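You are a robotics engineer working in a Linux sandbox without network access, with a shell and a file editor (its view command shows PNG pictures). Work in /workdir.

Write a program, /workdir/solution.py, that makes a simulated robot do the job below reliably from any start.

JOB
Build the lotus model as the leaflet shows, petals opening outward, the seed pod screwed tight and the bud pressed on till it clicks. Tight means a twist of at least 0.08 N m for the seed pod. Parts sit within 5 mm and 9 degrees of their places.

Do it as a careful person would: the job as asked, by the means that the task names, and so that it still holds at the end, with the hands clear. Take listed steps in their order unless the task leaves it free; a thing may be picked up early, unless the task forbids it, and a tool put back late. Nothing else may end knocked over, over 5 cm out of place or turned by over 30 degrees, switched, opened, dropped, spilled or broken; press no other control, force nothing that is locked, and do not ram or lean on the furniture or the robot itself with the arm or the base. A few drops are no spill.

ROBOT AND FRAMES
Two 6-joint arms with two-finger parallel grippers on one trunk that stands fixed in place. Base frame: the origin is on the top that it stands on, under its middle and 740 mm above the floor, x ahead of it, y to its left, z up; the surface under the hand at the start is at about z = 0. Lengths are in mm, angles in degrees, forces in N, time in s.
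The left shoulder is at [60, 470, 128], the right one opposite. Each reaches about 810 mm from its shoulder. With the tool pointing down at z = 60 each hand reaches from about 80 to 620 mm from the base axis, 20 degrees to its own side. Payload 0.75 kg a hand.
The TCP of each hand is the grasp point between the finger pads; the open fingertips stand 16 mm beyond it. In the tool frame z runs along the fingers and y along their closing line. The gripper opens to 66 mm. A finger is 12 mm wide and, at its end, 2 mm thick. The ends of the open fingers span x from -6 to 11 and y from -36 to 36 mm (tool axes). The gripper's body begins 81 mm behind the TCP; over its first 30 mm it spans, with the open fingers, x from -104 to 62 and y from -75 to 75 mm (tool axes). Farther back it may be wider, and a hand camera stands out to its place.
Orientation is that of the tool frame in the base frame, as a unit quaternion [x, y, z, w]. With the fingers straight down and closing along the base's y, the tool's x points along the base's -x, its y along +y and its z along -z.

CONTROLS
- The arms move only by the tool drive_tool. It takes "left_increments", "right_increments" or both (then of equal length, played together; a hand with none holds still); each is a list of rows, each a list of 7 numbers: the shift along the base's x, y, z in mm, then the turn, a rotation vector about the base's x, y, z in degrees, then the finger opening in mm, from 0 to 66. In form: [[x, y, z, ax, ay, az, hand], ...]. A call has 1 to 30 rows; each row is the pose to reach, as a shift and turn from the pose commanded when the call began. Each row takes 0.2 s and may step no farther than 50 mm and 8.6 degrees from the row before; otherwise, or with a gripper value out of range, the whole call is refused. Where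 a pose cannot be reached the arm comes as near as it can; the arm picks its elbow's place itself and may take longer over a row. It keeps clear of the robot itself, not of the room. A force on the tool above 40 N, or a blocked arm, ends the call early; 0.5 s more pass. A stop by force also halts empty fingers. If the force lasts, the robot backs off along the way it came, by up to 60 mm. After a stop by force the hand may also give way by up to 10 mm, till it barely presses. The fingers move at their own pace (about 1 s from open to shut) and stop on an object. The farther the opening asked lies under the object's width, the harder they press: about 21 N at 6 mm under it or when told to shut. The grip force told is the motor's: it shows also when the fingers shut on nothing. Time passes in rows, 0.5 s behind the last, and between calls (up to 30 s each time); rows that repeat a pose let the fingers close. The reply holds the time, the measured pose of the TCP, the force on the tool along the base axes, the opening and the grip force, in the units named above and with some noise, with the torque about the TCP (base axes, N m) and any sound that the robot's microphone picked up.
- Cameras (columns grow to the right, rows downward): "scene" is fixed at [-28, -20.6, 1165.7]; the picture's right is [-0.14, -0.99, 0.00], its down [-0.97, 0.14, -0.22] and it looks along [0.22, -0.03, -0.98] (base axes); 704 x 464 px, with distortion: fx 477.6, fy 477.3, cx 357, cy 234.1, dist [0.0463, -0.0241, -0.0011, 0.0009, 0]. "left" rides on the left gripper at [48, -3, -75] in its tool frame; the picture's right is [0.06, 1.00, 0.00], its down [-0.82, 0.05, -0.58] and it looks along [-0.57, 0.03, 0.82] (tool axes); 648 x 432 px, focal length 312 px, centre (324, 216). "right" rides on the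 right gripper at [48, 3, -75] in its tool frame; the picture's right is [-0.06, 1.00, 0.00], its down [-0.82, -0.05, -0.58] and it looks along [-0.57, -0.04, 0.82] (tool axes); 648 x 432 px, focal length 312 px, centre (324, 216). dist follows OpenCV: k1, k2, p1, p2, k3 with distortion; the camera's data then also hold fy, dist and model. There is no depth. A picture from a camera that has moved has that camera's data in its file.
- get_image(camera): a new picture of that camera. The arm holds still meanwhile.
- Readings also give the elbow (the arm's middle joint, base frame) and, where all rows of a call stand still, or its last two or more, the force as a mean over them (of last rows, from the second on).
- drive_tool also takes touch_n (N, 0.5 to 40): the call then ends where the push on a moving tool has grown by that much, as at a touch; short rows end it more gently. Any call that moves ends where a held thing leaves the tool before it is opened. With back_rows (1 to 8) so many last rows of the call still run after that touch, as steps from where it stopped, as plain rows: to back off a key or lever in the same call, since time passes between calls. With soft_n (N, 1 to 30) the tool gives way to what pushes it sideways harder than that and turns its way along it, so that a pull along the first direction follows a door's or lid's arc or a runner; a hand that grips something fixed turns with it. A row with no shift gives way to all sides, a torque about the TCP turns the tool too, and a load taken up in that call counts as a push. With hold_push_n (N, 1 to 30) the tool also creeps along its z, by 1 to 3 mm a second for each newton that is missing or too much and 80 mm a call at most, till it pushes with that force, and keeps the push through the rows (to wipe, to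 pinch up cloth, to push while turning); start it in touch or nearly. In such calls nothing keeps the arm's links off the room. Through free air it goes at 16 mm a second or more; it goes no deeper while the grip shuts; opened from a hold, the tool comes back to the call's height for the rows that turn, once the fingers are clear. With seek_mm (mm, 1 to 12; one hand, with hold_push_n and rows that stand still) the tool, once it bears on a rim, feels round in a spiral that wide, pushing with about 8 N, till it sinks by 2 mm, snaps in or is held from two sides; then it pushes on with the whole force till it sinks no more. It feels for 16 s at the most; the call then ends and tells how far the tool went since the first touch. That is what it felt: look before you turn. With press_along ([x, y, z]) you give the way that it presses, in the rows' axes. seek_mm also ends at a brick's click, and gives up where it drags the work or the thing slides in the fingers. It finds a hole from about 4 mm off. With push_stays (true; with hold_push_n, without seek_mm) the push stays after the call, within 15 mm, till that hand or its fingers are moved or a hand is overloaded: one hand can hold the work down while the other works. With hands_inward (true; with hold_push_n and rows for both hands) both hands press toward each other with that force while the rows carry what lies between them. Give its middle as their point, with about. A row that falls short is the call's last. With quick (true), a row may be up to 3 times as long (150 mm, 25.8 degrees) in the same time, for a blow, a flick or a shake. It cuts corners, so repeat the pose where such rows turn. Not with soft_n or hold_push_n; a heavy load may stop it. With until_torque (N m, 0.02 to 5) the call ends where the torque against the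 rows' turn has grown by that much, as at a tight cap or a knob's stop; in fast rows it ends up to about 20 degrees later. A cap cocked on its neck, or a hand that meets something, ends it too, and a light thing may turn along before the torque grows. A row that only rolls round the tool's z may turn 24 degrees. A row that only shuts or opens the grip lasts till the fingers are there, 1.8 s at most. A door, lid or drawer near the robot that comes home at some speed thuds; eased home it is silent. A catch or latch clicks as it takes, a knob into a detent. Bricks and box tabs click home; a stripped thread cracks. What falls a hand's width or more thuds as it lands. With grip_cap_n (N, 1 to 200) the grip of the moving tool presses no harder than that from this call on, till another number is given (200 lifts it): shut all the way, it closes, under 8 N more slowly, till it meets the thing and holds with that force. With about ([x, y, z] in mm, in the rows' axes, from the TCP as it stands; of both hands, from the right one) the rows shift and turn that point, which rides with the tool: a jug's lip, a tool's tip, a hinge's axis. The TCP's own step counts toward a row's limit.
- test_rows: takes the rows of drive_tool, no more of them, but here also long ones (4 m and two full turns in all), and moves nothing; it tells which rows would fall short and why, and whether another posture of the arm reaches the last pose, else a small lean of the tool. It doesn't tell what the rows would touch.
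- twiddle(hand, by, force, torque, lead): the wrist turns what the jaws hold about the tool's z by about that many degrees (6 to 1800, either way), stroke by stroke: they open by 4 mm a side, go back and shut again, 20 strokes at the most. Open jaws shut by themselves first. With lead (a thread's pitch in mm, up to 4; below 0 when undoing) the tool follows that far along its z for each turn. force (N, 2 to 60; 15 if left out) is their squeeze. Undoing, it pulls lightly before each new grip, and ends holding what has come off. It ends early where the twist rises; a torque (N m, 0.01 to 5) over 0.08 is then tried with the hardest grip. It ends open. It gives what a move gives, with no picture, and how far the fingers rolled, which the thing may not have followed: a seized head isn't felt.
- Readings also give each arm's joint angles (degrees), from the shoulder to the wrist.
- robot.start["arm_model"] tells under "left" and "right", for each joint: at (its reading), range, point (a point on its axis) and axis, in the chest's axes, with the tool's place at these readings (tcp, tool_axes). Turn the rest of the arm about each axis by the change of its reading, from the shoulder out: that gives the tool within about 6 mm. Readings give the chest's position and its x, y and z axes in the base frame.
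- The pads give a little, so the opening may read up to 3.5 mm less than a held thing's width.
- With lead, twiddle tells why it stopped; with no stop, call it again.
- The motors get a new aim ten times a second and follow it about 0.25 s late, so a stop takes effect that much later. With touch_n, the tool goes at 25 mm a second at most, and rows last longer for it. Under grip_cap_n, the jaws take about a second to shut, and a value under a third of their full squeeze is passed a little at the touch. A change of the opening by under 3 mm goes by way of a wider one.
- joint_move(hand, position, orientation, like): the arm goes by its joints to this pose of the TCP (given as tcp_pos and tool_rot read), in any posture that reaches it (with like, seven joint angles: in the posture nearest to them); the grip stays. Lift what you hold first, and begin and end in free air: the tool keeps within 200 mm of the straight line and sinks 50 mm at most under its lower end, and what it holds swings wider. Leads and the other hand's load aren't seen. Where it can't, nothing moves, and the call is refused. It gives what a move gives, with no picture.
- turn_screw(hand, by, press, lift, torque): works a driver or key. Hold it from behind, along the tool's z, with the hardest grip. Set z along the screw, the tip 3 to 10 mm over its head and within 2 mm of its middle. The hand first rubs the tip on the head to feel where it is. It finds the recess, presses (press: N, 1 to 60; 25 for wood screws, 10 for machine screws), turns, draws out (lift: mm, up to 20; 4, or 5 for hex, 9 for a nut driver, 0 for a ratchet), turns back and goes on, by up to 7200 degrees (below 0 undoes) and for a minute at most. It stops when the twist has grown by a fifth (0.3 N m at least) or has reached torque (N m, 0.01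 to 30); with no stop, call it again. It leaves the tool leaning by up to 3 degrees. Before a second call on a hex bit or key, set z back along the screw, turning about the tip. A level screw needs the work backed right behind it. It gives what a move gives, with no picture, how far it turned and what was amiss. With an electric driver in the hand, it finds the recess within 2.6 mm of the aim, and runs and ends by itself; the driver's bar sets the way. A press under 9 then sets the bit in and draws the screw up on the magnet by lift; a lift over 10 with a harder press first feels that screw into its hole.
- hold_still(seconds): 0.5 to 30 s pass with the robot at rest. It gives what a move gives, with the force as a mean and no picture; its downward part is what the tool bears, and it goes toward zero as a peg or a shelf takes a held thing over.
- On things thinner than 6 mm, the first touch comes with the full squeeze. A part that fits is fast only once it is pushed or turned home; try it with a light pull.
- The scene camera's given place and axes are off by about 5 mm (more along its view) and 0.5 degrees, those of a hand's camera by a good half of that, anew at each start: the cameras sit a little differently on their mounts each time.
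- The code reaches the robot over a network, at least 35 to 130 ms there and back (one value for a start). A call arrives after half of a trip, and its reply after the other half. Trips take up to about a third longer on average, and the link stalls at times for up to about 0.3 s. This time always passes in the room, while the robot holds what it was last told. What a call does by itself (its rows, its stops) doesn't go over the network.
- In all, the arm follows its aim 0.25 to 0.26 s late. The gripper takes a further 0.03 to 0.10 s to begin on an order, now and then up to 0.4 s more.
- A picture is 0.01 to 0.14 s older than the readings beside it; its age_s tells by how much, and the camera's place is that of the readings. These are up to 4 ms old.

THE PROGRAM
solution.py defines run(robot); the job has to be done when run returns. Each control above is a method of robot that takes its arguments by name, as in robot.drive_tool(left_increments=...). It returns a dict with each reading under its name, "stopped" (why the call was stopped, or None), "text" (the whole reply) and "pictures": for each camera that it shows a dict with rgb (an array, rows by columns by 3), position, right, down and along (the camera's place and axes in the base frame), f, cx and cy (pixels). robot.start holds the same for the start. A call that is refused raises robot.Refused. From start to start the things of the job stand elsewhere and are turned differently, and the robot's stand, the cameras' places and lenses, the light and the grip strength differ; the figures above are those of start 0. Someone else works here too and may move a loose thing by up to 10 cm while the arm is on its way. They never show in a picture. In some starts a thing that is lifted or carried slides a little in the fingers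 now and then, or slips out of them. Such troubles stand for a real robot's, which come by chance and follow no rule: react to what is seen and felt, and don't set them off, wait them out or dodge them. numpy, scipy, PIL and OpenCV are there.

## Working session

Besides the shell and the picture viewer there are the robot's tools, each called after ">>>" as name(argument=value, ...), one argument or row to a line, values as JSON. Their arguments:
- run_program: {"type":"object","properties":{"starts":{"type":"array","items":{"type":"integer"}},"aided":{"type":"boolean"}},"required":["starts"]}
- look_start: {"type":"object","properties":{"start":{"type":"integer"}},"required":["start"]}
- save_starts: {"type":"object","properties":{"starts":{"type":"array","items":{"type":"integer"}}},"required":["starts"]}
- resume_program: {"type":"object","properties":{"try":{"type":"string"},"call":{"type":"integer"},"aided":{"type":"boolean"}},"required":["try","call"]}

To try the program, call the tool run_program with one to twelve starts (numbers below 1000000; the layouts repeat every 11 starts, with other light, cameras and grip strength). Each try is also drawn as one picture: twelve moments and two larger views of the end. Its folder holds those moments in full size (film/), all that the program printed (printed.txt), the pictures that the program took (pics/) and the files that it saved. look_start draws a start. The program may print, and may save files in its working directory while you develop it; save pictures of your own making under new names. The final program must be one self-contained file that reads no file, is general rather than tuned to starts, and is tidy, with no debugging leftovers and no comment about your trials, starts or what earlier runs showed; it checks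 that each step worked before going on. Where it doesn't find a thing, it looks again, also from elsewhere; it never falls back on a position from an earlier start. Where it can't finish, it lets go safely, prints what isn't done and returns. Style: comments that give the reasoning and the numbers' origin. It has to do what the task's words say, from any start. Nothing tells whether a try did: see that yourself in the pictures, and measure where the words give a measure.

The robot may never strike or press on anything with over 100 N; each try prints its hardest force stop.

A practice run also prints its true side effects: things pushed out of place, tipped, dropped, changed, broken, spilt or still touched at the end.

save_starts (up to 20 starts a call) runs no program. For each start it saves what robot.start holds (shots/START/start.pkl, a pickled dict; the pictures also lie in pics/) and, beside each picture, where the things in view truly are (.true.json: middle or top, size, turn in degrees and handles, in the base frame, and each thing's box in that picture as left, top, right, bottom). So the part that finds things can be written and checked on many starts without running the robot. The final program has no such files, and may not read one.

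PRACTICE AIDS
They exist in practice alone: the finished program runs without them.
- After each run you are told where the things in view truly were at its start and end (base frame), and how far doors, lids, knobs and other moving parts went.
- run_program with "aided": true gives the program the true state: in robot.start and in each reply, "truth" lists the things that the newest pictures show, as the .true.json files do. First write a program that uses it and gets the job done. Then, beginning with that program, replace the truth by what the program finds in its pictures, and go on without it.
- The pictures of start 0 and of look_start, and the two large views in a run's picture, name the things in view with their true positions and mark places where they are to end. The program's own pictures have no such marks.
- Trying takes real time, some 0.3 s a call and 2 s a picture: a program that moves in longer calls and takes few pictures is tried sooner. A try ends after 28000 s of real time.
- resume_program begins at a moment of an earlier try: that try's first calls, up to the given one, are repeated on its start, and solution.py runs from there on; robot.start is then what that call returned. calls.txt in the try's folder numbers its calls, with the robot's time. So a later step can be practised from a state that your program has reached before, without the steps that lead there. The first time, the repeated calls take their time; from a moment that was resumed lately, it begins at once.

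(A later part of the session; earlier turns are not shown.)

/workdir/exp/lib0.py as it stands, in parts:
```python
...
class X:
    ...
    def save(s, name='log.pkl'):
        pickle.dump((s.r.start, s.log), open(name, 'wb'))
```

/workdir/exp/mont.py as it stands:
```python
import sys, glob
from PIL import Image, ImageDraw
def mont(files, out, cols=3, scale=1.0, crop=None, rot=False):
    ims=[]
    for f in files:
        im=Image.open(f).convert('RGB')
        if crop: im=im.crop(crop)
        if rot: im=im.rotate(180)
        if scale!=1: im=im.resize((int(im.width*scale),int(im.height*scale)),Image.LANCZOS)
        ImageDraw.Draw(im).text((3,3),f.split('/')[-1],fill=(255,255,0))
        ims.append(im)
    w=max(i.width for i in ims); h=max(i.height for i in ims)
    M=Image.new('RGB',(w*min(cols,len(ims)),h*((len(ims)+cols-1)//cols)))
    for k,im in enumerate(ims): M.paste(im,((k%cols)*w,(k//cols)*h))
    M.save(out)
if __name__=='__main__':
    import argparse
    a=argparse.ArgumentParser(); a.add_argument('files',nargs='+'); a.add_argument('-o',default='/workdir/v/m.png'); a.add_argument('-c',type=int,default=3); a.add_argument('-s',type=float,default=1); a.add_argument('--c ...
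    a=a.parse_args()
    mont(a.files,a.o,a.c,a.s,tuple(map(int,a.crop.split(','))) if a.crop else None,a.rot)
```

>>> run_program(
  starts=[2,6,9],
  aided=true,
)

```text
start 2: the program ran to its end; ended at 262 s after 293 calls; force stops 0; side effects: none; picture: runs/004_start2/film.png
truly, at the start (base frame, mm): blue pond base middle [307.0, -27.0, 13.0], turned -90.0 degrees; flower stem middle [183.0, -22.0, 58.0], turned -92.0 degrees; large petal middle [177.0, 359.0, 3.0], turned -17.0 degrees; large petal middle [287.0, 116.0, 11.0], turned -115.0 degrees; large petal middle [124.0, 161.0, 3.0], turned -10.0 degrees; large petal middle [432.0, 385.0, 11.0], turned 118.0 degrees; large petal middle [480.0, 97.0, 3.0], turned 93.0 degrees; large petal middle [164.0, 284.0, 3.0], turned -166.0 degrees; small petal middle [341.0, -516.0, 3.0], turned 82.0 degrees; small petal middle [288.0, -189.0, 11.0], turned -81.0 degrees; small petal middle [206.0, -460.0, 3.0], turned 85.0 degrees; small petal middle [278.0, -494.0, 3.0], turned -4.0 degrees; small petal middle [399.0, -358.0, 11.0], turned 86.0 degrees; small petal middle [492.0, -396.0, 7.0], turned -176.0 degrees; yellow stamen ring middle [98.0, -210.0, 12.0], turned -4.0 degrees; bud stalk middle [441.0, -345.0, 84.0], turned -90.0 degrees
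truly, at the end (base frame, mm): blue pond base middle [307.0, -27.0, 13.0], turned -90.0 degrees; flower stem middle [183.0, -22.0, 58.0], turned -92.0 degrees; large petal middle [177.0, 359.0, 3.0], turned -17.0 degrees; large petal middle [287.0, 116.0, 11.0], turned -115.0 degrees; large petal middle [124.0, 161.0, 3.0], turned -10.0 degrees; large petal middle [432.0, 385.0, 11.0], turned 118.0 degrees; large petal middle [480.0, 97.0, 3.0], turned 93.0 degrees; large petal middle [164.0, 284.0, 3.0], turned -166.0 degrees; small petal middle [341.0, -516.0, 3.0], turned 82.0 degrees; small petal middle [288.0, -189.0, 11.0], turned -81.0 degrees; small petal middle [206.0, -460.0, 3.0], turned 85.0 degrees; small petal middle [278.0, -494.0, 3.0], turned -4.0 degrees; small petal middle [399.0, -358.0, 11.0], turned 86.0 degrees; small petal middle [492.0, -396.0, 7.0], turned -176.0 degrees; yellow stamen ring middle [98.0, -210.0, 12.0], turned -4.0 degrees; bud stalk middle [441.0, -345.0, 84.0], turned -90.0 degrees
[{'name': 'blue pond base', 'centre': [307.0, -27.0, 13.0], 'size': [200.0, 152.0, 26.0], 'yaw': -90.0, 'tilt': 0, 'foot_top_z': [0.0, 26.0]}, {'name': 'flower stem', 'centre': [183.0, -22.0, 58.0], 'size': [65.0, 65.0, 116.0], 'yaw': -92.0, 'tilt': 0, 'foot_top_z': [0.0, 116.0]}, {'name': 'large pe

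start 6: the program ran to its end; ended at 252 s after 293 calls; force stops 0; side effects: none; picture: runs/004_start6/film.png
truly, at the start (base frame, mm): blue pond base middle [328.0, -40.0, 13.0], turned -90.0 degrees; flower stem middle [495.0, 368.0, 58.0], turned -153.0 degrees; large petal middle [187.0, 118.0, 3.0], turned -100.0 degrees; large petal middle [237.0, 455.0, 3.0], turned 179.0 degrees; large petal middle [433.0, 56.0, 3.0], turned -13.0 degrees; large petal middle [126.0, 299.0, 3.0], turned -23.0 degrees; large petal middle [409.0, 431.0, 6.0], turned 98.0 degrees; large petal middle [425.0, 257.0, 11.0], turned 83.0 degrees; small petal middle [448.0, -164.0, 9.0], turned -128.0 degrees; small petal middle [199.0, -77.0, 3.0], turned 148.0 degrees; small petal middle [341.0, -289.0, 11.0], turned -136.0 degrees; small petal middle [204.0, -334.0, 3.0], turned -77.0 degrees; small petal middle [449.0, -457.0, 10.0], turned -163.0 degrees; small petal middle [380.0, -500.0, 7.0], turned 109.0 degrees; yellow stamen ring middle [522.0, -313.0, 12.0], turned -90.0 degrees; bud stalk middle [441.0, -345.0, 84.0], turned -90.0 degrees
truly, at the end (base frame, mm): blue pond base middle [328.0, -40.0, 13.0], turned -90.0 degrees; flower stem middle [495.0, 368.0, 58.0], turned -153.0 degrees; large petal middle [187.0, 118.0, 3.0], turned -100.0 degrees; large petal middle [237.0, 455.0, 3.0], turned 179.0 degrees; large petal middle [433.0, 56.0, 3.0], turned -13.0 degrees; large petal middle [126.0, 299.0, 3.0], turned -23.0 degrees; large petal middle [409.0, 431.0, 6.0], turned 98.0 degrees; large petal middle [425.0, 257.0, 11.0], turned 83.0 degrees; small petal middle [448.0, -164.0, 9.0], turned -128.0 degrees; small petal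 middle [199.0, -77.0, 3.0], turned 148.0 degrees; small petal middle [341.0, -289.0, 11.0], turned -136.0 degrees; small petal middle [204.0, -334.0, 3.0], turned -77.0 degrees; small petal middle [449.0, -457.0, 10.0], turned -163.0 degrees; small petal middle [380.0, -500.0, 7.0], turned 109.0 degrees; yellow stamen ring middle [522.0, -313.0, 12.0], turned -90.0 degrees; bud stalk middle [441.0, -345.0, 84.0], turned -90.0 degrees
[{'name': 'blue pond base', 'centre': [328.0, -40.0, 13.0], 'size': [200.0, 152.0, 26.0], 'yaw': -90.0, 'tilt': 0, 'foot_top_z': [0.0, 26.0]}, {'name': 'flower stem', 'centre': [495.0, 368.0, 58.0], 'size': [65.0, 65.0, 116.0], 'yaw': -153.0, 'tilt': 0, 'foot_top_z': [0.0, 116.0]}, {'name': 'large p

start 9: the program ran to its end; ended at 268 s after 293 calls; force stops 0; side effects: none; picture: runs/004_start9/film.png
truly, at the start (base frame, mm): blue pond base middle [340.0, -36.0, 13.0], turned -91.0 degrees; flower stem middle [512.0, 284.0, 58.0], turned -164.0 degrees; large petal middle [187.0, 214.0, 3.0], turned 82.0 degrees; large petal middle [298.0, 143.0, 11.0], turned -7.0 degrees; large petal middle [601.0, 328.0, 3.0], turned -84.0 degrees; large petal middle [177.0, 107.0, 3.0], turned 103.0 degrees; large petal middle [418.0, 263.0, 11.0], turned 50.0 degrees; small petal middle [276.0, -237.0, 11.0], turned 144.0 degrees; small petal middle [314.0, -157.0, 21.0], turned 65.0 degrees; small petal middle [425.0, -444.0, 11.0], turned -92.0 degrees; small petal middle [503.0, -346.0, 3.0], turned -5.0 degrees; small petal middle [339.0, -532.0, 3.0], turned 33.0 degrees; small petal middle [222.0, -434.0, 3.0], turned -90.0 degrees; yellow stamen ring middle [567.0, -321.0, 12.0], turned 157.0 degrees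; bud stalk middle [441.0, -345.0, 84.0], turned -90.0 degrees; round lotus leaf middle [411.0, -227.0, 45.0], turned -90.0 degrees
truly, at the end (base frame, mm): blue pond base middle [340.0, -36.0, 13.0], turned -91.0 degrees; flower stem middle [512.0, 284.0, 58.0], turned -164.0 degrees; large petal middle [187.0, 214.0, 3.0], turned 82.0 degrees; large petal middle [298.0, 143.0, 11.0], turned -7.0 degrees; large petal middle [232.0, 395.0, 4.0], turned -105.0 degrees; large petal middle [601.0, 328.0, 3.0], turned -84.0 degrees; large petal middle [177.0, 107.0, 3.0], turned 103.0 degrees; large petal middle [418.0, 263.0, 11.0], turned 50.0 degrees; small petal middle [276.0, -237.0, 11.0], turned 144.0 degrees; small petal middle [314.0, -157.0, 21.0], turned 65.0 degrees; small petal middle [425.0, -444.0, 11.0], turned -92.0 degrees; small petal middle [503.0, -346.0, 3.0], turned -5.0 degrees; small petal middle [339.0, -532.0, 3.0], turned 33.0 degrees; small petal middle [222.0, -434.0, 3.0], turned -90.0 degrees; yellow stamen ring middle [567.0, -321.0, 12.0], turned 157.0 degrees; bud stalk middle [441.0, -345.0, 84.0], turned -90.0 degrees
[{'name': 'blue pond base', 'centre': [340.0, -36.0, 13.0], 'size': [200.0, 152.0, 26.0], 'yaw': -91.0, 'tilt': 0, 'foot_top_z': [0.0, 26.0]}, {'name': 'flower stem', 'centre': [512.0, 284.0, 58.0], 'size': [65.0, 65.0, 116.0], 'yaw': -164.0, 'tilt': 0, 'foot_top_z': [0.0, 116.0]}, {'name': 'large p
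```

```bash
ls /workdir/runs
```

```text
002_start5
003_start0
004_start2
004_start6
004_start9
```

```bash
cd /workdir
cat > exp/sfm.py <<'EOF'
import pickle, sys, numpy as np, cv2
from scipy.spatial.transform import Rotation as Rot
from scipy.optimize import least_squares
from scipy.sparse import lil_matrix, coo_matrix
np.set_printoptions(precision=2, suppress=True, linewidth=170)
def load(run):
    st,log=pickle.load(open(f'/workdir/runs/{run}/log.pkl','rb'))
    V=[]; last=st
    for name,kw,r in log:
        if 'left_tcp_pos' in r: last=r
        if name=='get_image' and kw['camera']!='scene':
            h=kw['camera']; p=r['pictures'][h]
            V.append(dict(h=h,rgb=p['rgb'],C=np.array(p['position']),R=np.array([p['right'],p['down'],p['along']]).T,f=p['f'],cx=p['cx'],cy=p['cy'],
               q=np.array(last[h+'_joint angles']),tp=np.array(last[h+'_tcp_pos']),tR=Rot.from_quat(last[h+'_tool_rot']).as_matrix(),F=np.array(last[h+'_contact_force']),T=np.array(last[h+'_wrist_torque'])))
    return st,V
def fingers(V,h):
    m=np.median(np.array([v['rgb'].max(2) for v in V if v['h']==h][:40]),0)
    s=np.std(np.array([v['rgb'].max(2) for v in V if v['h']==h][:40]).astype(float),0)
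    return cv2.dilate(((m<70)&(s<30)).astype(np.uint8),np.ones((9,9),np.uint8))
def tracks(V):
    sift=cv2.SIFT_create(700,contrastThreshold=0.03,enable_precise_upscale=True)
    fm={h:fingers(V,h) for h in set(v['h'] for v in V)}
    for v in V:
        g=cv2.cvtColor(v['rgb'],cv2.COLOR_RGB2GRAY)
        k,d=sift.detectAndCompute(g,(1-fm[v['h']])*255)
        v['k']=np.array([a.pt for a in k]); d=np.sqrt(d/d.sum(1,keepdims=True)); v['d']=d.astype(np.float32)
    par={}
    def find(a):
        while par.setdefault(a,a)!=a:
            par[a]=par[par[a]]; a=par[a]
        return a
    for i,a in enumerate(V):
        dist=[np.linalg.norm(a['C']-b['C'])+300*np.linalg.norm(a['R'][:,2]-b['R'][:,2]) for b in V]
        for j in np.argsort(dist)[1:16]:
            b=V[j]
            S=a['d']@b['d'].T; D=np.sqrt(np.maximum(2-2*S,0))
            o=np.argpartition(D,1,axis=1)[:,:2]; r=np.arange(len(o))
            ok=(D[r,o[:,0]]<0.7*D[r,o[:,1]])&(D.argmin(0)[o[:,0]]==r)
            ia=r[ok]; ib=o[ok,0]
            if len(ia)<15: continue
            K=np.array([[a['f'],0,a['cx']],[0,a['f'],a['cy']],[0,0,1]])
            E,m=cv2.findEssentialMat(a['k'][ia],b['k'][ib],K,cv2.RANSAC,0.999,0.7)
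            if m is None or m.sum()<15: continue
            for x,y in zip(ia[m.ravel()>0],ib[m.ravel()>0]): par[find((i,x))]=find((j,y))
    T={}
    for a in list(par): T.setdefault(find(a),[]).append(a)
    out=[]
    for t in T.values():
        cnt={}
        for i,k in t: cnt[i]=cnt.get(i,0)+1
        t=[(i,k) for i,k in t if cnt[i]==1]
        if len(t)>=5: out.append(t)
    return out
def ba(Cs,Rs,X,ci,pi,uv,f,c,C0,R0,wC=1/10,wR=1/np.radians(4),iters=15,scale=1.0):
    import scipy.sparse as sp, scipy.sparse.linalg as sl
    n=len(Cs); m=len(X)
    for it in range(iters):
        d=X[pi]-Cs[ci]; pc=np.einsum('nij,ni->nj',Rs[ci],d)
        e=f*pc[:,:2]/pc[:,2:]+c-uv
        w=1/np.sqrt(1+(e**2).sum(1)/scale**2)
        Jp=np.zeros((len(e),2,3)); Jp[:,0,0]=Jp[:,1,1]=f/pc[:,2]; Jp[:,:,2]=-f*pc[:,:2]/pc[:,2:]**2
        JX=np.einsum('nab,ncb->nac',Jp,Rs[ci])*w[:,None,None]
        Jr=np.cross(JX,d[:,None,:])
        Jc=np.concatenate([-JX,Jr],2)
        rows=np.repeat(np.arange(2*len(e)),9)
        cols=np.concatenate([6*ci[:,None]+np.arange(6),6*n+3*pi[:,None]+np.arange(3)],1); cols=np.repeat(cols,2,0).ravel()
        J=sp.csr_matrix((np.concatenate([Jc,JX],2).ravel(),(rows,cols)),shape=(2*len(e),6*n+3*m))
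        r=(e*w[:,None]).ravel()
        pw=np.concatenate([np.tile([wC]*3+[wR]*3,n),np.full(3*m,1e-3)])
        pr=np.concatenate([np.concatenate([Cs-C0,Rot.from_matrix(Rs@R0.transpose(0,2,1)).as_rotvec()],1).ravel(),np.zeros(3*m)])
        H=(J.T@J+sp.diags(pw**2)).tocsr(); g=J.T@r+pw**2*pr
        A=H[:6*n,:6*n].toarray(); B=H[:6*n,6*n:]; D=H[6*n:,6*n:]
        blocks=np.zeros((m,3,3))
        for a in range(3):
            for b in range(3): blocks[:,a,b]=np.asarray(D[np.arange(m)*3+a,np.arange(m)*3+b]).ravel()
        Di=sp.bsr_matrix((np.linalg.inv(blocks),np.arange(m),np.arange(m+1)))
        BD=B@Di
        dc=-np.linalg.solve(A-(BD@B.T).toarray(),g[:6*n]-BD@g[6*n:])
        dx=-Di@(g[6*n:]+B.T@dc)
        dc=dc.reshape(-1,6); Cs=Cs+dc[:,:3]; Rs=Rot.from_rotvec(dc[:,3:]).as_matrix()@Rs; X=X+dx.reshape(-1,3)
    return Cs,Rs,X,e
def tri(Cs,Rs,ci,pi,uv,f,c,m):
    d=np.einsum('nij,nj->ni',Rs[ci],np.c_[(uv-c)/f,np.ones(len(uv))]); d/=np.linalg.norm(d,axis=1,keepdims=True)
    P=np.eye(3)-d[:,:,None]*d[:,None,:]
    A=np.zeros((m,3,3)); b=np.zeros((m,3)); np.add.at(A,pi,P); np.add.at(b,pi,np.einsum('nij,nj->ni',P,Cs[ci]))
    return np.linalg.solve(A+1e-9*np.eye(3),b[...,None])[...,0], np.linalg.eigvalsh(A)[:,0]
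def solve(V):
    T=tracks(V)
    ci=np.array([i for t in T for i,k in t]); pi=np.array([n for n,t in enumerate(T) for _ in t]); uv=np.array([V[i]['k'][k] for t in T for i,k in t])
    C0=np.array([v['C'] for v in V]); R0=Rot.from_matrix(np.array([v['R'] for v in V])).as_matrix(); f=V[0]['f']; c=np.array([V[0]['cx']-.5,V[0]['cy']-.5])
    Cs,Rs=C0.copy(),R0.copy()
    for rnd,(sc,lim) in enumerate(((10,60),(2,6),(0.6,3))):
        X,ev=tri(Cs,Rs,ci,pi,uv,f,c,len(T))
        pc=np.einsum('nij,ni->nj',Rs[ci],X[pi]-Cs[ci]); e=np.linalg.norm(f*pc[:,:2]/pc[:,2:]+c-uv,axis=1)
        ok=(ev[pi]>0.05)&(pc[:,2]>80)&(e<lim)
        ok&=np.bincount(pi[ok],minlength=len(T))[pi]>=4
        u,p2=np.unique(pi[ok],return_inverse=True)
        Cs,Rs,X2,e=ba(Cs,Rs,X[u],ci[ok],p2,uv[ok],f,c,C0,R0,scale=sc,iters=8)
        print(rnd,len(u),ok.sum(),np.median(np.linalg.norm(e,axis=1)))
    return dict(Cs=Cs,Rs=Rs,X=X2,ci=ci[ok],pi=p2,uv=uv[ok],n=np.bincount(ci[ok],minlength=len(V)))
if __name__=='__main__':
    for run in sys.argv[1:]:
        st,V=load(run); S=solve(V)
        for v in V: v.pop('rgb'); v.pop('d')
        pickle.dump((st['arm_model'],V,S),open(f'/workdir/runs/{run}/sfm.pkl','wb'))
EOF
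time python3 exp/sfm.py 004_start2 004_start6 004_start9
```

```text
0 1692 34856 0.3723396310525915
1 1538 31545 0.2910811316850878
2 1519 30740 0.26204857256868713
0 1387 29060 0.35662115082994195
1 1253 25853 0.2833810105438048
2 1218 24706 0.2514165733150148
0 1390 25461 0.37373387383891443
1 1286 23098 0.29875627422131745
2 1246 22239 0.26142022007587246
real	3m1.661s
user	3m54.381s
sys	0m12.536s
```

```bash
cd /workdir; cat > exp/an1.py <<'EOF'
import pickle, sys, numpy as np
from scipy.spatial.transform import Rotation as Rot
from scipy.optimize import least_squares
np.set_printoptions(precision=2, suppress=True, linewidth=170)
def fk(am,q,full=False):
    # q (n,7) degrees
    n=len(q); R=np.tile(np.eye(3),(n,1,1)); t=np.zeros((n,3)); ax=[];pt=[]
    for j in range(7):
        a=np.array(am['axis'][j],float)
        if not a.any(): continue
        a/=np.linalg.norm(a); p=np.array(am['point'][j])
        ax.append(R@a); pt.append(R@p+t+[0,0,128])
        Rj=Rot.from_rotvec(np.outer(q[:,j]-am['at'][j],a),degrees=True).as_matrix()
        t=t+np.einsum('nij,nj->ni',R,p-Rj@p); R=R@Rj
    T=Rot.from_matrix(np.array(am['tool_axes']).T).as_matrix()
    o=(R@np.array(am['tcp'])+t+[0,0,128],R@T)
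    return o+(np.stack(ax,1),np.stack(pt,1)) if full else o
if __name__=='__main__':
  for run in sys.argv[1:]:
    am,V,S=pickle.load(open(f'/workdir/runs/{run}/sfm.pkl','rb'))
    good=S['n']>60
    H=np.array([v['h'] for v in V]); q=np.array([v['q'] for v in V]); tp=np.array([v['tp'] for v in V]); tR=np.array([v['tR'] for v in V])
    C0=np.array([v['C'] for v in V]); R0=Rot.from_matrix(np.array([v['R'] for v in V])).as_matrix()
    print(run,good.sum())
    for h in ('left','right'):
        m=(H==h)
        p,R=fk(am[h],q[m]); print(h,'fk-vs-read',(p-tp[m]).mean(0),(p-tp[m]).std(0),Rot.from_matrix(R@tR[m].transpose(0,2,1)).as_rotvec(degrees=True).std(0))
        mc=np.einsum('nij,ni->nj',tR[m],C0[m]-tp[m]); mr=Rot.from_matrix(tR[m].transpose(0,2,1)@R0[m]).as_rotvec(degrees=True)
        print('   mount',mc.mean(0),mc.std(0),mr.mean(0),mr.std(0))
    for model in ('tool','joint','joint+tool','joint+tool+grav'):
        def res(x,show=False):
            G=Rot.from_rotvec(x[:3],degrees=True).as_matrix(); s=1+x[6]/100
            Cs=s*(S['Cs']-[300,0,200])@G.T+x[3:6]+[300,0,200]; Rs=G@S['Rs']; out=[]
            for k,h in enumerate(('left','right')):
                m=(H==h)&good; y=x[7+k*18:7+k*18+18]
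                dq=np.zeros((m.sum(),7)); J=[0,1,3,4,5,6]
                p0,Rr,ax,pt=fk(am[h],q[m],True)
                if 'joint' in model: dq[:,J]=y[:6]
                if 'grav' in model:
                    for j in range(1,5):
                        tq=np.zeros(m.sum())
                        for (c,w,jm) in ((pt[:,2],0.9,1),(pt[:,4],1.0,2),(p0-120*Rr[:,:,2],1.0,5)):
                            if j<=jm: tq+=np.einsum('ni,ni->n',np.cross(c-pt[:,j],[0,0,-w*9.81e-3]),ax[:,j])
                        dq[:,J[j]]+=y[12+j]*tq
                p,R=fk(am[h],q[m]+dq)
                dR=R@Rr.transpose(0,2,1)
                Tp=tp[m]+p-p0; TR=dR@tR[m]
                mc=np.einsum('nij,ni->nj',tR[m],C0[m]-tp[m]); mR=tR[m].transpose(0,2,1)@R0[m]
                if 'tool' in model:
                    mc=mc+y[6:9]; mR=Rot.from_rotvec(y[9:12],degrees=True).as_matrix()@mR
                Cm=Tp+np.einsum('nij,nj->ni',TR,mc); Rm=TR@mR
                ep=Cs[m]-Cm; er=Rot.from_matrix(Rs[m]@Rm.transpose(0,2,1)).as_rotvec(degrees=True)
                if show: print('  ',h,'pos rms',ep.std(0),'rot',er.std(0),'dq',y[:6],'mount',y[6:12],'g',y[13:17])
                out+=[ep.ravel(),3*er.ravel()]
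            return np.concatenate(out+[0.05*x])
        r=least_squares(res,np.zeros(43),loss='soft_l1'); print(model,'gauge',r.x[:7]); res(r.x,True)
EOF
python3 exp/an1.py 004_start2 004_start6 004_start9
```

```text
004_start2 144
left fk-vs-read [0.01 0.01 0.04] [0.25 0.21 0.31] [0.05 0.06 0.05]
   mount [ 47.58  -3.3  -74.83] [0.28 0.26 0.24] [-28.11 -26.46  83.54] [0.06 0.06 0.05]
right fk-vs-read [-0.02  0.07  0.05] [0.22 0.18 0.3 ] [0.07 0.05 0.06]
   mount [ 46.94   2.61 -75.17] [0.22 0.38 0.3 ] [-26.89 -28.52  90.11] [0.08 0.06 0.05]
tool gauge [-0.12  0.29 -0.25  0.17  0.85 -2.26 -0.08]
   left pos rms [0.89 1.31 1.49] rot [0.15 0.2  0.19] dq [ 0. -0. -0. -0.  0. -0.] mount [-0.94  2.88  4.44  0.25  0.16 -2.02] g [ 0.  0. -0.  0.]
   right pos rms [1.23 1.17 1.18] rot [0.31 0.99 0.47] dq [-0. -0. -0. -0. -0.  0.] mount [ 0.66  2.27 -0.04 -1.33 -0.38  1.66] g [0. 0. 0. 0.]
joint gauge [ 0.28 -0.07  0.17 -0.92  3.66  4.55 -0.21]
   left pos rms [1.55 1.37 0.81] rot [0.09 0.12 0.11] dq [-0.42 -0.36 -0.37 -0.23  0.78  1.75] mount [-0.  0.  0.  0.  0.  0.] g [-0. -0. -0. -0.]
   right pos rms [0.81 0.73 0.78] rot [0.17 0.16 0.14] dq [ 0.25 -0.52 -0.22  0.78 -1.17  1.41] mount [0. 0. 0. 0. 0. 0.] g [0. 0. 0. 0.]
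joint+tool gauge [ 0.08  0.06  0.19  0.08  5.55  0.99 -0.16]
   left pos rms [0.34 0.3  0.62] rot [0.08 0.07 0.08] dq [-0.5  -0.4  -0.42 -0.03  0.65  1.86] mount [ 1.85  3.34  4.39 -0.03  0.12  0.05] g [-0. -0. -0. -0.]
   right pos rms [0.4  0.43 0.66] rot [0.13 0.06 0.07] dq [ 0.33 -0.26  0.09  0.83 -1.78 -0.58] mount [-1.39  1.45 -0.18  0.26  0.27  2.11] g [0. 0. 0. 0.]
joint+tool+grav gauge [ 0.07  0.06  0.2   0.12  5.64  0.92 -0.18]
   left pos rms [0.35 0.3  0.62] rot [0.06 0.07 0.07] dq [-0.51 -0.37 -0.44 -0.04  0.72  3.16] mount [ 1.79  4.38  4.68 -0.01  0.06  1.34] g [-0.    0.    0.32  0.05]
   right pos rms [0.37 0.41 0.66] rot [0.12 0.08 0.07] dq [ 0.33 -0.17  0.64  0.85 -1.79 -0.39] mount [-1.37  1.3  -0.39  0.27  0.29  1.91] g [-0.01 -0.09 -0.18 -0.3 ]
004_start6 144
left fk-vs-read [ 0.03 -0.01  0.03] [0.21 0.2  0.31] [0.06 0.06 0.07]
   mount [ 48.14  -2.47 -74.92] [0.27 0.33 0.36] [-28.08 -26.42  83.63] [0.06 0.08 0.06]
right fk-vs-read [ 0.05  0.08 -0.02] [0.25 0.2  0.29] [0.07 0.06 0.07]
   mount [ 48.34   2.62 -75.67] [0.22 0.42 0.27] [-26.88 -28.52  90.21] [0.06 0.05 0.06]
tool gauge [ 0.18  0.28 -1.22 -0.04  1.7   1.61 -0.54]
   left pos rms [1.12 0.78 1.35] rot [0.55 0.71 0.32] dq [ 0. -0.  0. -0. -0.  0.] mount [-2.75  3.21  1.08  1.18 -0.1   1.86] g [ 0. -0. -0.  0.]
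   right pos rms [1.83 1.17 1.78] rot [0.53 1.57 0.77] dq [ 0.  0. -0. -0. -0. -0.] mount [-1.65  5.5  -2.61 -2.35 -0.78  4.32] g [0. 0. 0. 0.]
joint gauge [ 0.49  0.38 -0.85 -0.79  4.02  3.09 -0.82]
   left pos rms [0.81 1.11 1.45] rot [0.27 0.14 0.05] dq [-0.69  0.07 -0.5   1.33  0.09 -2.18] mount [-0.  0. -0. -0.  0.  0.] g [ 0. -0. -0. -0.]
   right pos rms [0.66 0.99 1.37] rot [0.28 0.15 0.13] dq [-0.16 -0.39 -0.12  1.72 -2.12  3.76] mount [0. 0. 0. 0. 0. 0.] g [0. 0. 0. 0.]
joint+tool gauge [ 0.48  0.63 -0.94  1.52  4.35  1.63 -0.98]
   left pos rms [0.34 0.53 1.21] rot [0.26 0.14 0.05] dq [-0.69  0.23 -0.51  1.45  0.04 -1.07] mount [-2.07  3.63  1.18  0.1   0.06  1.11] g [-0. -0. -0.  0.]
   right pos rms [0.3  0.45 1.31] rot [0.25 0.13 0.05] dq [-0.19 -0.3   0.16  1.81 -2.58  1.95] mount [-2.49  0.32 -0.02  0.07  0.31  1.99] g [0. 0. 0. 0.]
joint+tool+grav gauge [ 0.47  0.61 -0.95  1.74  4.24  1.92 -1.02]
   left pos rms [0.32 0.52 1.19] rot [0.25 0.14 0.05] dq [-0.71  0.36 -0.23  1.47  0.03  0.36] mount [-2.15  4.69  0.98  0.09  0.06  2.56] g [-0.01 -0.05 -0.15 -0.17]
   right pos rms [0.27 0.43 1.28] rot [0.24 0.13 0.06] dq [-0.23 -0.22 -0.04  1.83 -2.52  2.58] mount [-2.45 -0.2  -0.21  0.09  0.29  1.32] g [-0.01  0.03 -0.08 -0.35]
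004_start9 144
left fk-vs-read [-0.04 -0.03  0.07] [0.22 0.18 0.27] [0.06 0.06 0.06]
   mount [ 47.31  -3.12 -74.75] [0.24 0.23 0.2 ] [-28.1  -26.46  83.6 ] [0.05 0.06 0.06]
right fk-vs-read [ 0.06  0.   -0.05] [0.22 0.22 0.27] [0.07 0.05 0.06]
   mount [ 46.97   3.14 -75.14] [0.2  0.36 0.25] [-26.87 -28.53  90.19] [0.05 0.05 0.05]
tool gauge [ 0.07 -0.06  0.04  1.61 -1.78 -1.91  0.46]
   left pos rms [1.25 1.27 1.45] rot [0.71 0.43 0.35] dq [-0. -0. -0.  0. -0. -0.] mount [-2.81  1.07  0.88  0.81  0.24  0.76] g [ 0.  0. -0.  0.]
   right pos rms [0.95 1.29 1.32] rot [0.34 0.39 0.32] dq [-0.  0.  0. -0. -0.  0.] mount [ 3.48 -3.32  2.26 -0.46 -0.31 -2.55] g [0. 0. 0. 0.]
joint gauge [ 0.23  0.58  0.41 -0.54  2.73 -0.43  0.37]
   left pos rms [0.62 0.48 0.81] rot [0.09 0.15 0.11] dq [-0.98 -0.23 -0.25  1.68  0.79 -1.16] mount [-0. -0.  0. -0.  0.  0.] g [-0.  0. -0.  0.]
   right pos rms [0.97 0.52 0.56] rot [0.12 0.06 0.09] dq [ 0.02 -0.08  0.33  1.01 -0.68 -2.81] mount [0. 0. 0. 0. 0. 0.] g [0. 0. 0. 0.]
joint+tool gauge [ 0.26  0.56  0.43  0.44  1.25 -2.51  0.37]
   left pos rms [0.44 0.38 0.55] rot [0.06 0.07 0.07] dq [-0.92 -0.08 -0.21  1.62  0.78  5.25] mount [-0.88  4.65  1.21  0.12 -0.17  6.33] g [ 0.  0. -0. -0.]
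   right pos rms [0.38 0.37 0.49] rot [0.11 0.05 0.08] dq [-0.09  0.05  0.32  1.05 -0.8  -3.45] mount [ 1.37 -1.58  1.34 -0.05 -0.07  0.58] g [0. 0. 0. 0.]
joint+tool+grav gauge [ 0.25  0.55  0.44  0.62  1.25 -2.4   0.32]
   left pos rms [0.43 0.36 0.54] rot [0.06 0.06 0.06] dq [-0.95  0.02 -0.22  1.63  0.81  4.32] mount [-0.93  3.78  1.37  0.11 -0.21  5.41] g [-0.01 -0.01  0.15  0.04]
   right pos rms [0.37 0.36 0.46] rot [0.09 0.06 0.08] dq [-0.12  0.21  1.3   1.08 -0.84 -4.66] mount [ 1.39 -0.52  1.07 -0.03 -0.05  1.76] g [-0.02 -0.16 -0.26 -0.1 ]
```

```bash
cd /workdir; cat > exp/an2.py <<'EOF'
import pickle, sys, numpy as np, scipy.sparse as sp
sys.path.insert(0,'/workdir/exp')
from an1 import fk
from scipy.spatial.transform import Rotation as Rot
np.set_printoptions(precision=2, suppress=True, linewidth=190)
D=np.pi/180
def basis(am,V,feats):
    H=np.array([v['h'] for v in V]); q=np.array([v['q'] for v in V]); C0=np.array([v['C'] for v in V]); tR=np.array([v['tR'] for v in V])
    cols=[];sig=[];names=[];TQ=np.zeros((len(V),6)); AX=np.zeros((len(V),6,3)); PT=AX.copy()
    for h in ('left','right'):
        m=H==h; p0,Rr,ax,pt=fk(am[h],q,True); AX[m]=ax[m]; PT[m]=pt[m]
        def add(n,tw,s): cols.append((tw*m[:,None]).ravel()); sig.append(s); names.append(h[0]+'.'+n)
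        jt=lambda j: np.c_[np.cross(ax[:,j],C0-pt[:,j]),ax[:,j]]*D
        tq=np.zeros((len(V),6))
        for j in range(1,6):
            for (c,w,jm) in ((pt[:,2],0.9,1),(pt[:,4],0.9,2),(p0-130*Rr[:,:,2]-10*Rr[:,:,0],1.0,5)):
                if j<=jm: tq[:,j]+=np.einsum('ni,ni->n',np.cross(c-pt[:,j],[0,0,-w*9.81e-3]),ax[:,j])
        TQ[m]=tq[m]
        for j in range(5): add(f'q{j}',jt(j),2)
        for k in range(3): add(f'mp{k}',np.c_[tR[:,:,k],0*C0],3)
        for k in range(3): add(f'mr{k}',np.c_[np.cross(tR[:,:,k],C0-p0)*(k==2),tR[:,:,k]]*D,3 if k==2 else 0.5)
        if 'grav' in feats:
            for j in range(1,6): add(f'g{j}',jt(j)*tq[:,j:j+1],0.5)
        if 'sgn' in feats:
            for j in (3,4,5): add(f's{j}',jt(j)*np.tanh(tq[:,j:j+1]/0.03),0.5)
        if 'dir' in feats:
            dq=np.diff(q,axis=0,prepend=q[:1])[:,[0,1,3,4,5,6]]
            for j in range(6): add(f'd{j}',jt(j)*np.tanh(dq[:,j:j+1]/0.5),0.3)
        if 'gain' in feats:
            for j,k in enumerate([0,1,3,4,5,6]): add(f'k{j}',jt(j)*(q[:,k:k+1]-q[m,k].mean())/100,1)
        if 'base' in feats:
            for k in range(2): e=np.tile(np.eye(3)[k],(len(V),1)); add(f'bt{k}',np.c_[np.cross(e,C0-pt[:,0]),e]*D,0.5)
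            for k in range(3): e=np.tile(np.eye(3)[k],(len(V),1)); add(f'bp{k}',np.c_[e,0*e],2)
        if 'len' in feats:
            for j in (1,2): e=pt[:,j+1+(j==2)]-pt[:,j]; e/=np.linalg.norm(e,axis=1,keepdims=True); add(f'l{j}',np.c_[e,0*e],2)
    return np.array(cols).T,np.array(sig),names,TQ,AX,PT
def kba(am,V,S,feats,sp_=0.3,sr=0.05,iters=6,intr=False):
    Cs,Rs,X,ci,pi,uv=[S[k] for k in ('Cs','Rs','X','ci','pi','uv')]
    C0=np.array([v['C'] for v in V]); R0=Rot.from_matrix(np.array([v['R'] for v in V])).as_matrix()
    f=V[0]['f']; c=np.array([V[0]['cx']-.5,V[0]['cy']-.5]); n=len(V); m=len(X)
    B,sig,names,TQ,AX,PT=basis(am,V,feats); w0=np.tile([sp_]*3+[sr*D]*3,n)
    P=np.linalg.inv((B*sig**2)@B.T+np.diag(w0**2))
    hh=np.array([v['h']=='right' for v in V])[ci].astype(int); K=np.zeros((2,4))
    for it in range(iters):
        d=X[pi]-Cs[ci]; pc=np.einsum('nij,ni->nj',Rs[ci],d); xy=pc[:,:2]/pc[:,2:]; r2=(xy**2).sum(1,keepdims=True)
        e=(f+K[hh,:1]+f*K[hh,3:]*r2)*xy+c+K[hh,1:3]-uv; w=1/0.3/np.sqrt(1+(e**2).sum(1)/0.5**2)
        Jp=np.zeros((len(e),2,3)); Jp[:,0,0]=Jp[:,1,1]=f/pc[:,2]; Jp[:,:,2]=-f*pc[:,:2]/pc[:,2:]**2
        JX=np.einsum('nab,ncb->nac',Jp,Rs[ci])*w[:,None,None]; Jc=np.concatenate([-JX,np.cross(JX,d[:,None,:])],2)
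        Jk=np.concatenate([xy[:,:,None],np.tile(np.eye(2),(len(e),1,1)),(f*r2*xy)[:,:,None]],2)*w[:,None,None]*intr
        N=6*n+8
        cols=np.concatenate([6*ci[:,None]+np.arange(6),6*n+4*hh[:,None]+np.arange(4),N+3*pi[:,None]+np.arange(3)],1); cols=np.repeat(cols,2,0).ravel()
        J=sp.csr_matrix((np.concatenate([Jc,Jk,JX],2).ravel(),(np.repeat(np.arange(2*len(e)),13),cols)),shape=(2*len(e),N+3*m))
        r=(e*w[:,None]).ravel(); H=(J.T@J).tocsr(); g=J.T@r
        dev=np.concatenate([Cs-C0,Rot.from_matrix(Rs@R0.transpose(0,2,1)).as_rotvec()],1).ravel()
        A=H[:N,:N].toarray(); A[:6*n,:6*n]+=P; A[6*n:,6*n:]+=1e-3*np.eye(8); g[:6*n]+=P@dev
        blocks=np.zeros((m,3,3)); np.add.at(blocks,pi,JX.transpose(0,2,1)@JX)
        Di=sp.bsr_matrix((np.linalg.inv(blocks+1e-6*np.eye(3)),np.arange(m),np.arange(m+1))); Bm=H[:N,N:]; BD=Bm@Di
        dc=-np.linalg.solve(A-(BD@Bm.T).toarray(),g[:N]-BD@g[N:]); dx=-Di@(g[N:]+Bm.T@dc)
        K+=dc[6*n:].reshape(2,4); dc=dc[:6*n].reshape(-1,6); Cs=Cs+dc[:,:3]; Rs=Rot.from_rotvec(dc[:,3:]).as_matrix()@Rs; X=X+dx.reshape(-1,3)
    dev=np.concatenate([Cs-C0,Rot.from_matrix(Rs@R0.transpose(0,2,1)).as_rotvec()],1).ravel()
    th=sig**2*(B.T@P@dev); res=(dev-B@th).reshape(-1,6); res[:,3:]/=D
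    print(feats,'px %.3f'%np.sqrt(np.mean(np.minimum((e**2).sum(1),1))),'res',res.std(0).round(3),'cost %.0f'%(dev@P@dev),K.ravel() if intr else '')
    for s in 'lr': print('    ',' '.join(f'{a[2:]}={b:.2f}' for a,b in zip(names,th) if a[0]==s))
    return Cs,Rs,X,res,TQ,AX
if __name__=='__main__':
  for run in sys.argv[1:]:
    am,V,S=pickle.load(open(f'/workdir/runs/{run}/sfm.pkl','rb')); print(run)
    for feats,intr in (([],False),([],True),(['base'],False),(['base','grav','sgn','dir','gain','len'],False)):
        kba(am,V,S,feats,intr=intr,iters=4)
EOF
time python3 exp/an2.py 004_start2 004_start6 004_start9
```

```text
004_start2
[] px 0.453 res [0.24 0.24 0.35 0.08 0.06 0.04] cost 1009 
     q0=-0.43 q1=-0.40 q2=-0.29 q3=-0.06 q4=0.51 mp0=1.82 mp1=3.03 mp2=4.35 mr0=-0.05 mr1=0.11 mr2=-1.84
     q0=0.19 q1=-0.27 q2=0.07 q3=0.87 q4=-1.72 mp0=-0.62 mp1=-0.25 mp2=-0.87 mr0=0.21 mr1=0.30 mr2=1.46
[] px 0.453 res [0.24 0.23 0.35 0.08 0.06 0.04] cost 999 [ 0.29 -0.09 -0.09  0.   -0.33  0.13  0.02 -0.  ]
     q0=-0.42 q1=-0.39 q2=-0.30 q3=-0.07 q4=0.51 mp0=2.10 mp1=2.96 mp2=4.09 mr0=-0.04 mr1=0.11 mr2=-1.83
     q0=0.19 q1=-0.27 q2=0.08 q3=0.88 q4=-1.72 mp0=-0.93 mp1=-0.19 mp2=-0.50 mr0=0.20 mr1=0.30 mr2=1.46
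['base'] px 0.453 res [0.17 0.2  0.31 0.06 0.05 0.03] cost 650 
     q0=-0.23 q1=-0.53 q2=-0.34 q3=-0.17 q4=0.50 mp0=2.18 mp1=2.63 mp2=4.15 mr0=-0.09 mr1=-0.05 mr2=-1.85 bt0=0.05 bt1=0.17 bp0=0.25 bp1=0.94 bp2=0.26
     q0=0.11 q1=-0.01 q2=0.08 q3=0.99 q4=-1.76 mp0=-1.32 mp1=0.12 mp2=-0.66 mr0=0.19 mr1=0.46 mr2=1.57 bt0=0.06 bt1=-0.65 bp0=-0.25 bp1=-0.94 bp2=-0.26
['base', 'grav', 'sgn', 'dir', 'gain', 'len'] px 0.452 res [0.15 0.17 0.28 0.05 0.04 0.03] cost 506 
     q0=-0.32 q1=-0.61 q2=-0.56 q3=-0.15 q4=0.50 mp0=1.95 mp1=2.55 mp2=4.00 mr0=-0.09 mr1=-0.04 mr2=-1.83 g1=0.01 g2=0.05 g3=-0.15 g4=0.01 g5=-0.09 s3=0.01 s4=-0.03 s5=-0.02 d0=-0.00 d1=-0.01 d2=-0.01 d3=-0.02 d4=-0.00 d5=-0.01 k0=-0.02 k1=-0.44 k2=-0.30 k3=-0.26 k4=-0.11 k5=0.05 bt0=-0.06 bt1=0.25 bp0=0.02 bp1=-0.68 bp2=0.23 l1=-0.83 l2=-0.99
     q0=0.13 q1=0.48 q2=-2.34 q3=1.02 q4=-1.60 mp0=-1.58 mp1=0.19 mp2=-0.31 mr0=0.20 mr1=0.48 mr2=1.51 g1=-0.07 g2=0.42 g3=-0.20 g4=-0.33 g5=-0.06 s3=-0.01 s4=-0.02 s5=0.08 d0=-0.00 d1=-0.01 d2=-0.02 d3=-0.01 d4=-0.01 d5=-0.00 k0=-0.07 k1=0.61 k2=-0.46 k3=-0.43 k4=-0.11 k5=-0.13 bt0=0.08 bt1=-0.55 bp0=-0.02 bp1=0.68 bp2=-0.23 l1=-0.46 l2=-0.41
004_start6
[] px 0.454 res [0.23 0.31 1.03 0.2  0.14 0.05] cost 5497 
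     q0=-0.68 q1=0.22 q2=-0.47 q3=1.52 q4=-0.00 mp0=-2.48 mp1=2.48 mp2=1.43 mr0=0.11 mr1=0.17 mr2=2.14
     q0=-0.27 q1=-0.23 q2=0.21 q3=1.88 q4=-2.56 mp0=-2.15 mp1=-1.42 mp2=-0.83 mr0=-0.04 mr1=0.38 mr2=3.98
[] px 0.454 res [0.22 0.31 1.03 0.2  0.14 0.05] cost 5488 [-0.   -0.03 -0.24 -0.   -0.29 -0.01 -0.13 -0.  ]
     q0=-0.68 q1=0.22 q2=-0.48 q3=1.52 q4=-0.01 mp0=-2.33 mp1=2.45 mp2=1.59 mr0=0.11 mr1=0.20 mr2=2.15
     q0=-0.27 q1=-0.23 q2=0.21 q3=1.88 q4=-2.57 mp0=-2.30 mp1=-1.45 mp2=-0.42 mr0=-0.04 mr1=0.40 mr2=3.98
['base'] px 0.453 res [0.22 0.3  1.03 0.2  0.14 0.05] cost 5406 
     q0=-0.71 q1=0.31 q2=-0.47 q3=1.54 q4=0.01 mp0=-2.61 mp1=2.50 mp2=1.07 mr0=0.06 mr1=0.25 mr2=2.20 bt0=-0.03 bt1=-0.67 bp0=0.40 bp1=-0.51 bp2=0.42
     q0=-0.32 q1=-0.07 q2=0.18 q3=1.83 q4=-2.60 mp0=-1.93 mp1=-1.33 mp2=-0.58 mr0=0.03 mr1=0.40 mr2=3.86 bt0=0.37 bt1=-0.51 bp0=-0.40 bp1=0.51 bp2=-0.42
['base', 'grav', 'sgn', 'dir', 'gain', 'len'] px 0.453 res [0.22 0.27 0.94 0.19 0.12 0.05] cost 4689 
     q0=-0.85 q1=-0.50 q2=1.04 q3=1.58 q4=0.05 mp0=-2.90 mp1=2.47 mp2=-0.29 mr0=0.03 mr1=0.29 mr2=2.20 g1=0.10 g2=-0.27 g3=-0.81 g4=-0.46 g5=0.31 s3=0.00 s4=0.00 s5=0.01 d0=0.01 d1=0.00 d2=-0.00 d3=0.01 d4=-0.02 d5=0.02 k0=0.00 k1=-1.89 k2=-0.41 k3=-0.84 k4=-0.51 k5=0.06 bt0=-0.02 bt1=-0.72 bp0=-0.18 bp1=-5.28 bp2=0.11 l1=-1.85 l2=-3.36
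     q0=-0.31 q1=0.77 q2=-5.93 q3=1.86 q4=-2.45 mp0=-2.51 mp1=-1.24 mp2=-1.01 mr0=0.07 mr1=0.40 mr2=3.72 g1=-0.07 g2=1.03 g3=0.12 g4=-0.33 g5=0.01 s3=-0.01 s4=-0.04 s5=0.14 d0=0.01 d1=0.01 d2=-0.01 d3=0.00 d4=-0.01 d5=0.02 k0=-0.35 k1=0.48 k2=-0.67 k3=-0.41 k4=0.34 k5=-0.32 bt0=0.58 bt1=-0.71 bp0=0.18 bp1=5.28 bp2=-0.10 l1=-2.54 l2=-3.36
004_start9
[] px 0.469 res [0.2  0.18 0.21 0.06 0.03 0.03] cost 465 
     q0=-0.84 q1=-0.11 q2=-0.03 q3=1.65 q4=0.63 mp0=-1.40 mp1=-0.58 mp2=0.98 mr0=0.10 mr1=-0.13 mr2=1.05
     q0=-0.20 q1=0.03 q2=0.37 q3=1.08 q4=-0.79 mp0=1.98 mp1=-2.34 mp2=0.71 mr0=-0.15 mr1=-0.04 mr2=-2.90
[] px 0.469 res [0.19 0.17 0.21 0.05 0.03 0.03] cost 439 [ 0.22 -0.01  0.06  0.   -0.32  0.21 -0.18 -0.  ]
     q0=-0.84 q1=-0.09 q2=-0.05 q3=1.64 q4=0.63 mp0=-1.29 mp1=-0.63 mp2=0.63 mr0=0.09 mr1=-0.14 mr2=1.05
     q0=-0.21 q1=0.05 q2=0.35 q3=1.08 q4=-0.78 mp0=1.89 mp1=-2.11 mp2=1.19 mr0=-0.17 mr1=-0.04 mr2=-2.90
['base'] px 0.468 res [0.13 0.12 0.13 0.02 0.02 0.02] cost 137 
     q0=-0.65 q1=-0.14 q2=-0.11 q3=1.53 q4=0.59 mp0=-1.01 mp1=-1.21 mp2=1.10 mr0=0.03 mr1=-0.27 mr2=1.04 bt0=-0.09 bt1=0.21 bp0=-0.05 bp1=1.22 bp2=0.08
     q0=-0.24 q1=0.29 q2=0.37 q3=1.19 q4=-0.81 mp0=1.38 mp1=-1.85 mp2=0.73 mr0=-0.16 mr1=0.11 mr2=-2.79 bt0=0.02 bt1=-0.56 bp0=0.05 bp1=-1.22 bp2=-0.08
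['base', 'grav', 'sgn', 'dir', 'gain', 'len'] px 0.468 res [0.12 0.12 0.12 0.01 0.02 0.02] cost 123 
     q0=-0.64 q1=-0.15 q2=-0.07 q3=1.55 q4=0.56 mp0=-1.09 mp1=-1.27 mp2=1.13 mr0=0.03 mr1=-0.26 mr2=1.04 g1=0.00 g2=-0.00 g3=-0.17 g4=-0.07 g5=0.03 s3=0.00 s4=0.01 s5=0.00 d0=-0.01 d1=-0.01 d2=-0.01 d3=-0.01 d4=0.00 d5=-0.01 k0=-0.13 k1=-0.20 k2=-0.15 k3=-0.24 k4=-0.15 k5=-0.00 bt0=-0.11 bt1=0.25 bp0=-0.18 bp1=0.38 bp2=0.08 l1=-0.39 l2=0.01
     q0=-0.26 q1=0.39 q2=-0.01 q3=1.20 q4=-0.76 mp0=1.15 mp1=-1.78 mp2=0.71 mr0=-0.16 mr1=0.12 mr2=-2.79 g1=-0.02 g2=0.06 g3=-0.04 g4=0.01 g5=0.06 s3=-0.01 s4=-0.00 s5=0.02 d0=-0.00 d1=0.01 d2=0.00 d3=0.00 d4=0.00 d5=0.00 k0=0.05 k1=0.21 k2=-0.07 k3=-0.13 k4=-0.02 k5=-0.07 bt0=0.03 bt1=-0.51 bp0=0.18 bp1=-0.38 bp2=-0.08 l1=-0.84 l2=-0.71
real	0m24.077s
user	0m28.766s
sys	0m0.637s
```

```bash
cd /workdir; cat > exp/an3.py <<'EOF'
import sys; sys.path.insert(0,'/workdir/exp')
from an2 import *
from PIL import Image, ImageDraw
def scatter(panels,out,cols=6,W=300,Hh=200):
    M=Image.new('RGB',(W*cols,Hh*((len(panels)+cols-1)//cols)),'white'); d=ImageDraw.Draw(M)
    for k,(name,xs,ys,cs,yl) in enumerate(panels):
        ox,oy=(k%cols)*W,(k//cols)*Hh; d.rectangle([ox,oy,ox+W-1,oy+Hh-1],outline='gray'); d.line([ox,oy+Hh/2,ox+W,oy+Hh/2],fill='lightgray')
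        x0,x1=np.min(xs),np.max(xs)
        d.text((ox+3,oy+2),f'{name} x[{x0:.2f},{x1:.2f}] y+-{yl}',fill='black')
        for x,y,c in zip(xs,ys,cs):
            px=ox+5+(x-x0)/(x1-x0+1e-9)*(W-10); py=oy+Hh/2-np.clip(y/yl,-1,1)*Hh/2*0.95; d.ellipse([px-2,py-2,px+2,py+2],fill=c)
    M.save(out)
if __name__=='__main__':
  panels=[]
  for run in sys.argv[1:]:
    am,V,S=pickle.load(open(f'/workdir/runs/{run}/sfm.pkl','rb'))
    Cs,Rs,X,res,TQ,AX=kba(am,V,S,['base'],sp_=1.0,sr=0.2,iters=4)
    B,sig,names,TQ,AX,PT=basis(am,V,[]); C0=np.array([v['C'] for v in V]); q=np.array([v['q'] for v in V])[:,[0,1,3,4,5,6]]
    jr=[]
    for i in range(len(V)):
        J=np.c_[np.cross(AX[i],C0[i]-PT[i])*D/0.2,AX[i]/0.03].T
        jr.append(np.linalg.solve(J.T@J+np.eye(6)*4,J.T@np.r_[res[i,:3]/0.2,res[i,3:]/0.03]))
    jr=np.array(jr); cs=['red' if v['h']=='left' else 'blue' for v in V]; print(jr.std(0))
    for j in range(6): panels.append((f'{run} j{j} vs idx',np.arange(len(V)),jr[:,j],cs,0.6))
    for j in range(6): panels.append((f'j{j} vs q',q[:,j],jr[:,j],cs,0.6))
    for j in range(6): panels.append((f'j{j} vs tq',TQ[:,j],jr[:,j],cs,0.6))
  scatter(panels,'/workdir/v/a.png')
EOF
python3 exp/an3.py 004_start2 004_start6
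```

```text
['base'] px 0.452 res [0.24 0.3  0.42 0.07 0.06 0.04] cost 92 
     q0=-0.25 q1=-0.48 q2=-0.37 q3=-0.16 q4=0.52 mp0=2.06 mp1=2.64 mp2=4.26 mr0=-0.10 mr1=-0.03 mr2=-1.84 bt0=-0.02 bt1=0.37 bp0=0.05 bp1=0.82 bp2=0.00
     q0=0.14 q1=-0.05 q2=0.12 q3=0.98 q4=-1.77 mp0=-1.41 mp1=0.02 mp2=-0.42 mr0=0.21 mr1=0.46 mr2=1.57 bt0=0.05 bt1=-0.43 bp0=-0.05 bp1=-0.82 bp2=-0.00
[0.06 0.09 0.19 0.06 0.11 0.09]
['base'] px 0.449 res [0.3  0.39 1.17 0.24 0.14 0.04] cost 521 
     q0=-0.73 q1=0.32 q2=-0.49 q3=1.50 q4=0.01 mp0=-2.41 mp1=2.53 mp2=1.14 mr0=0.04 mr1=0.21 mr2=2.22 bt0=-0.13 bt1=-0.12 bp0=0.06 bp1=-0.48 bp2=-0.14
     q0=-0.26 q1=-0.09 q2=0.18 q3=1.84 q4=-2.59 mp0=-2.13 mp1=-1.30 mp2=-0.39 mr0=0.05 mr1=0.41 mr2=3.89 bt0=0.30 bt1=-0.02 bp0=-0.06 bp1=0.48 bp2=0.14
[0.06 0.14 0.26 0.06 0.14 0.11]
```

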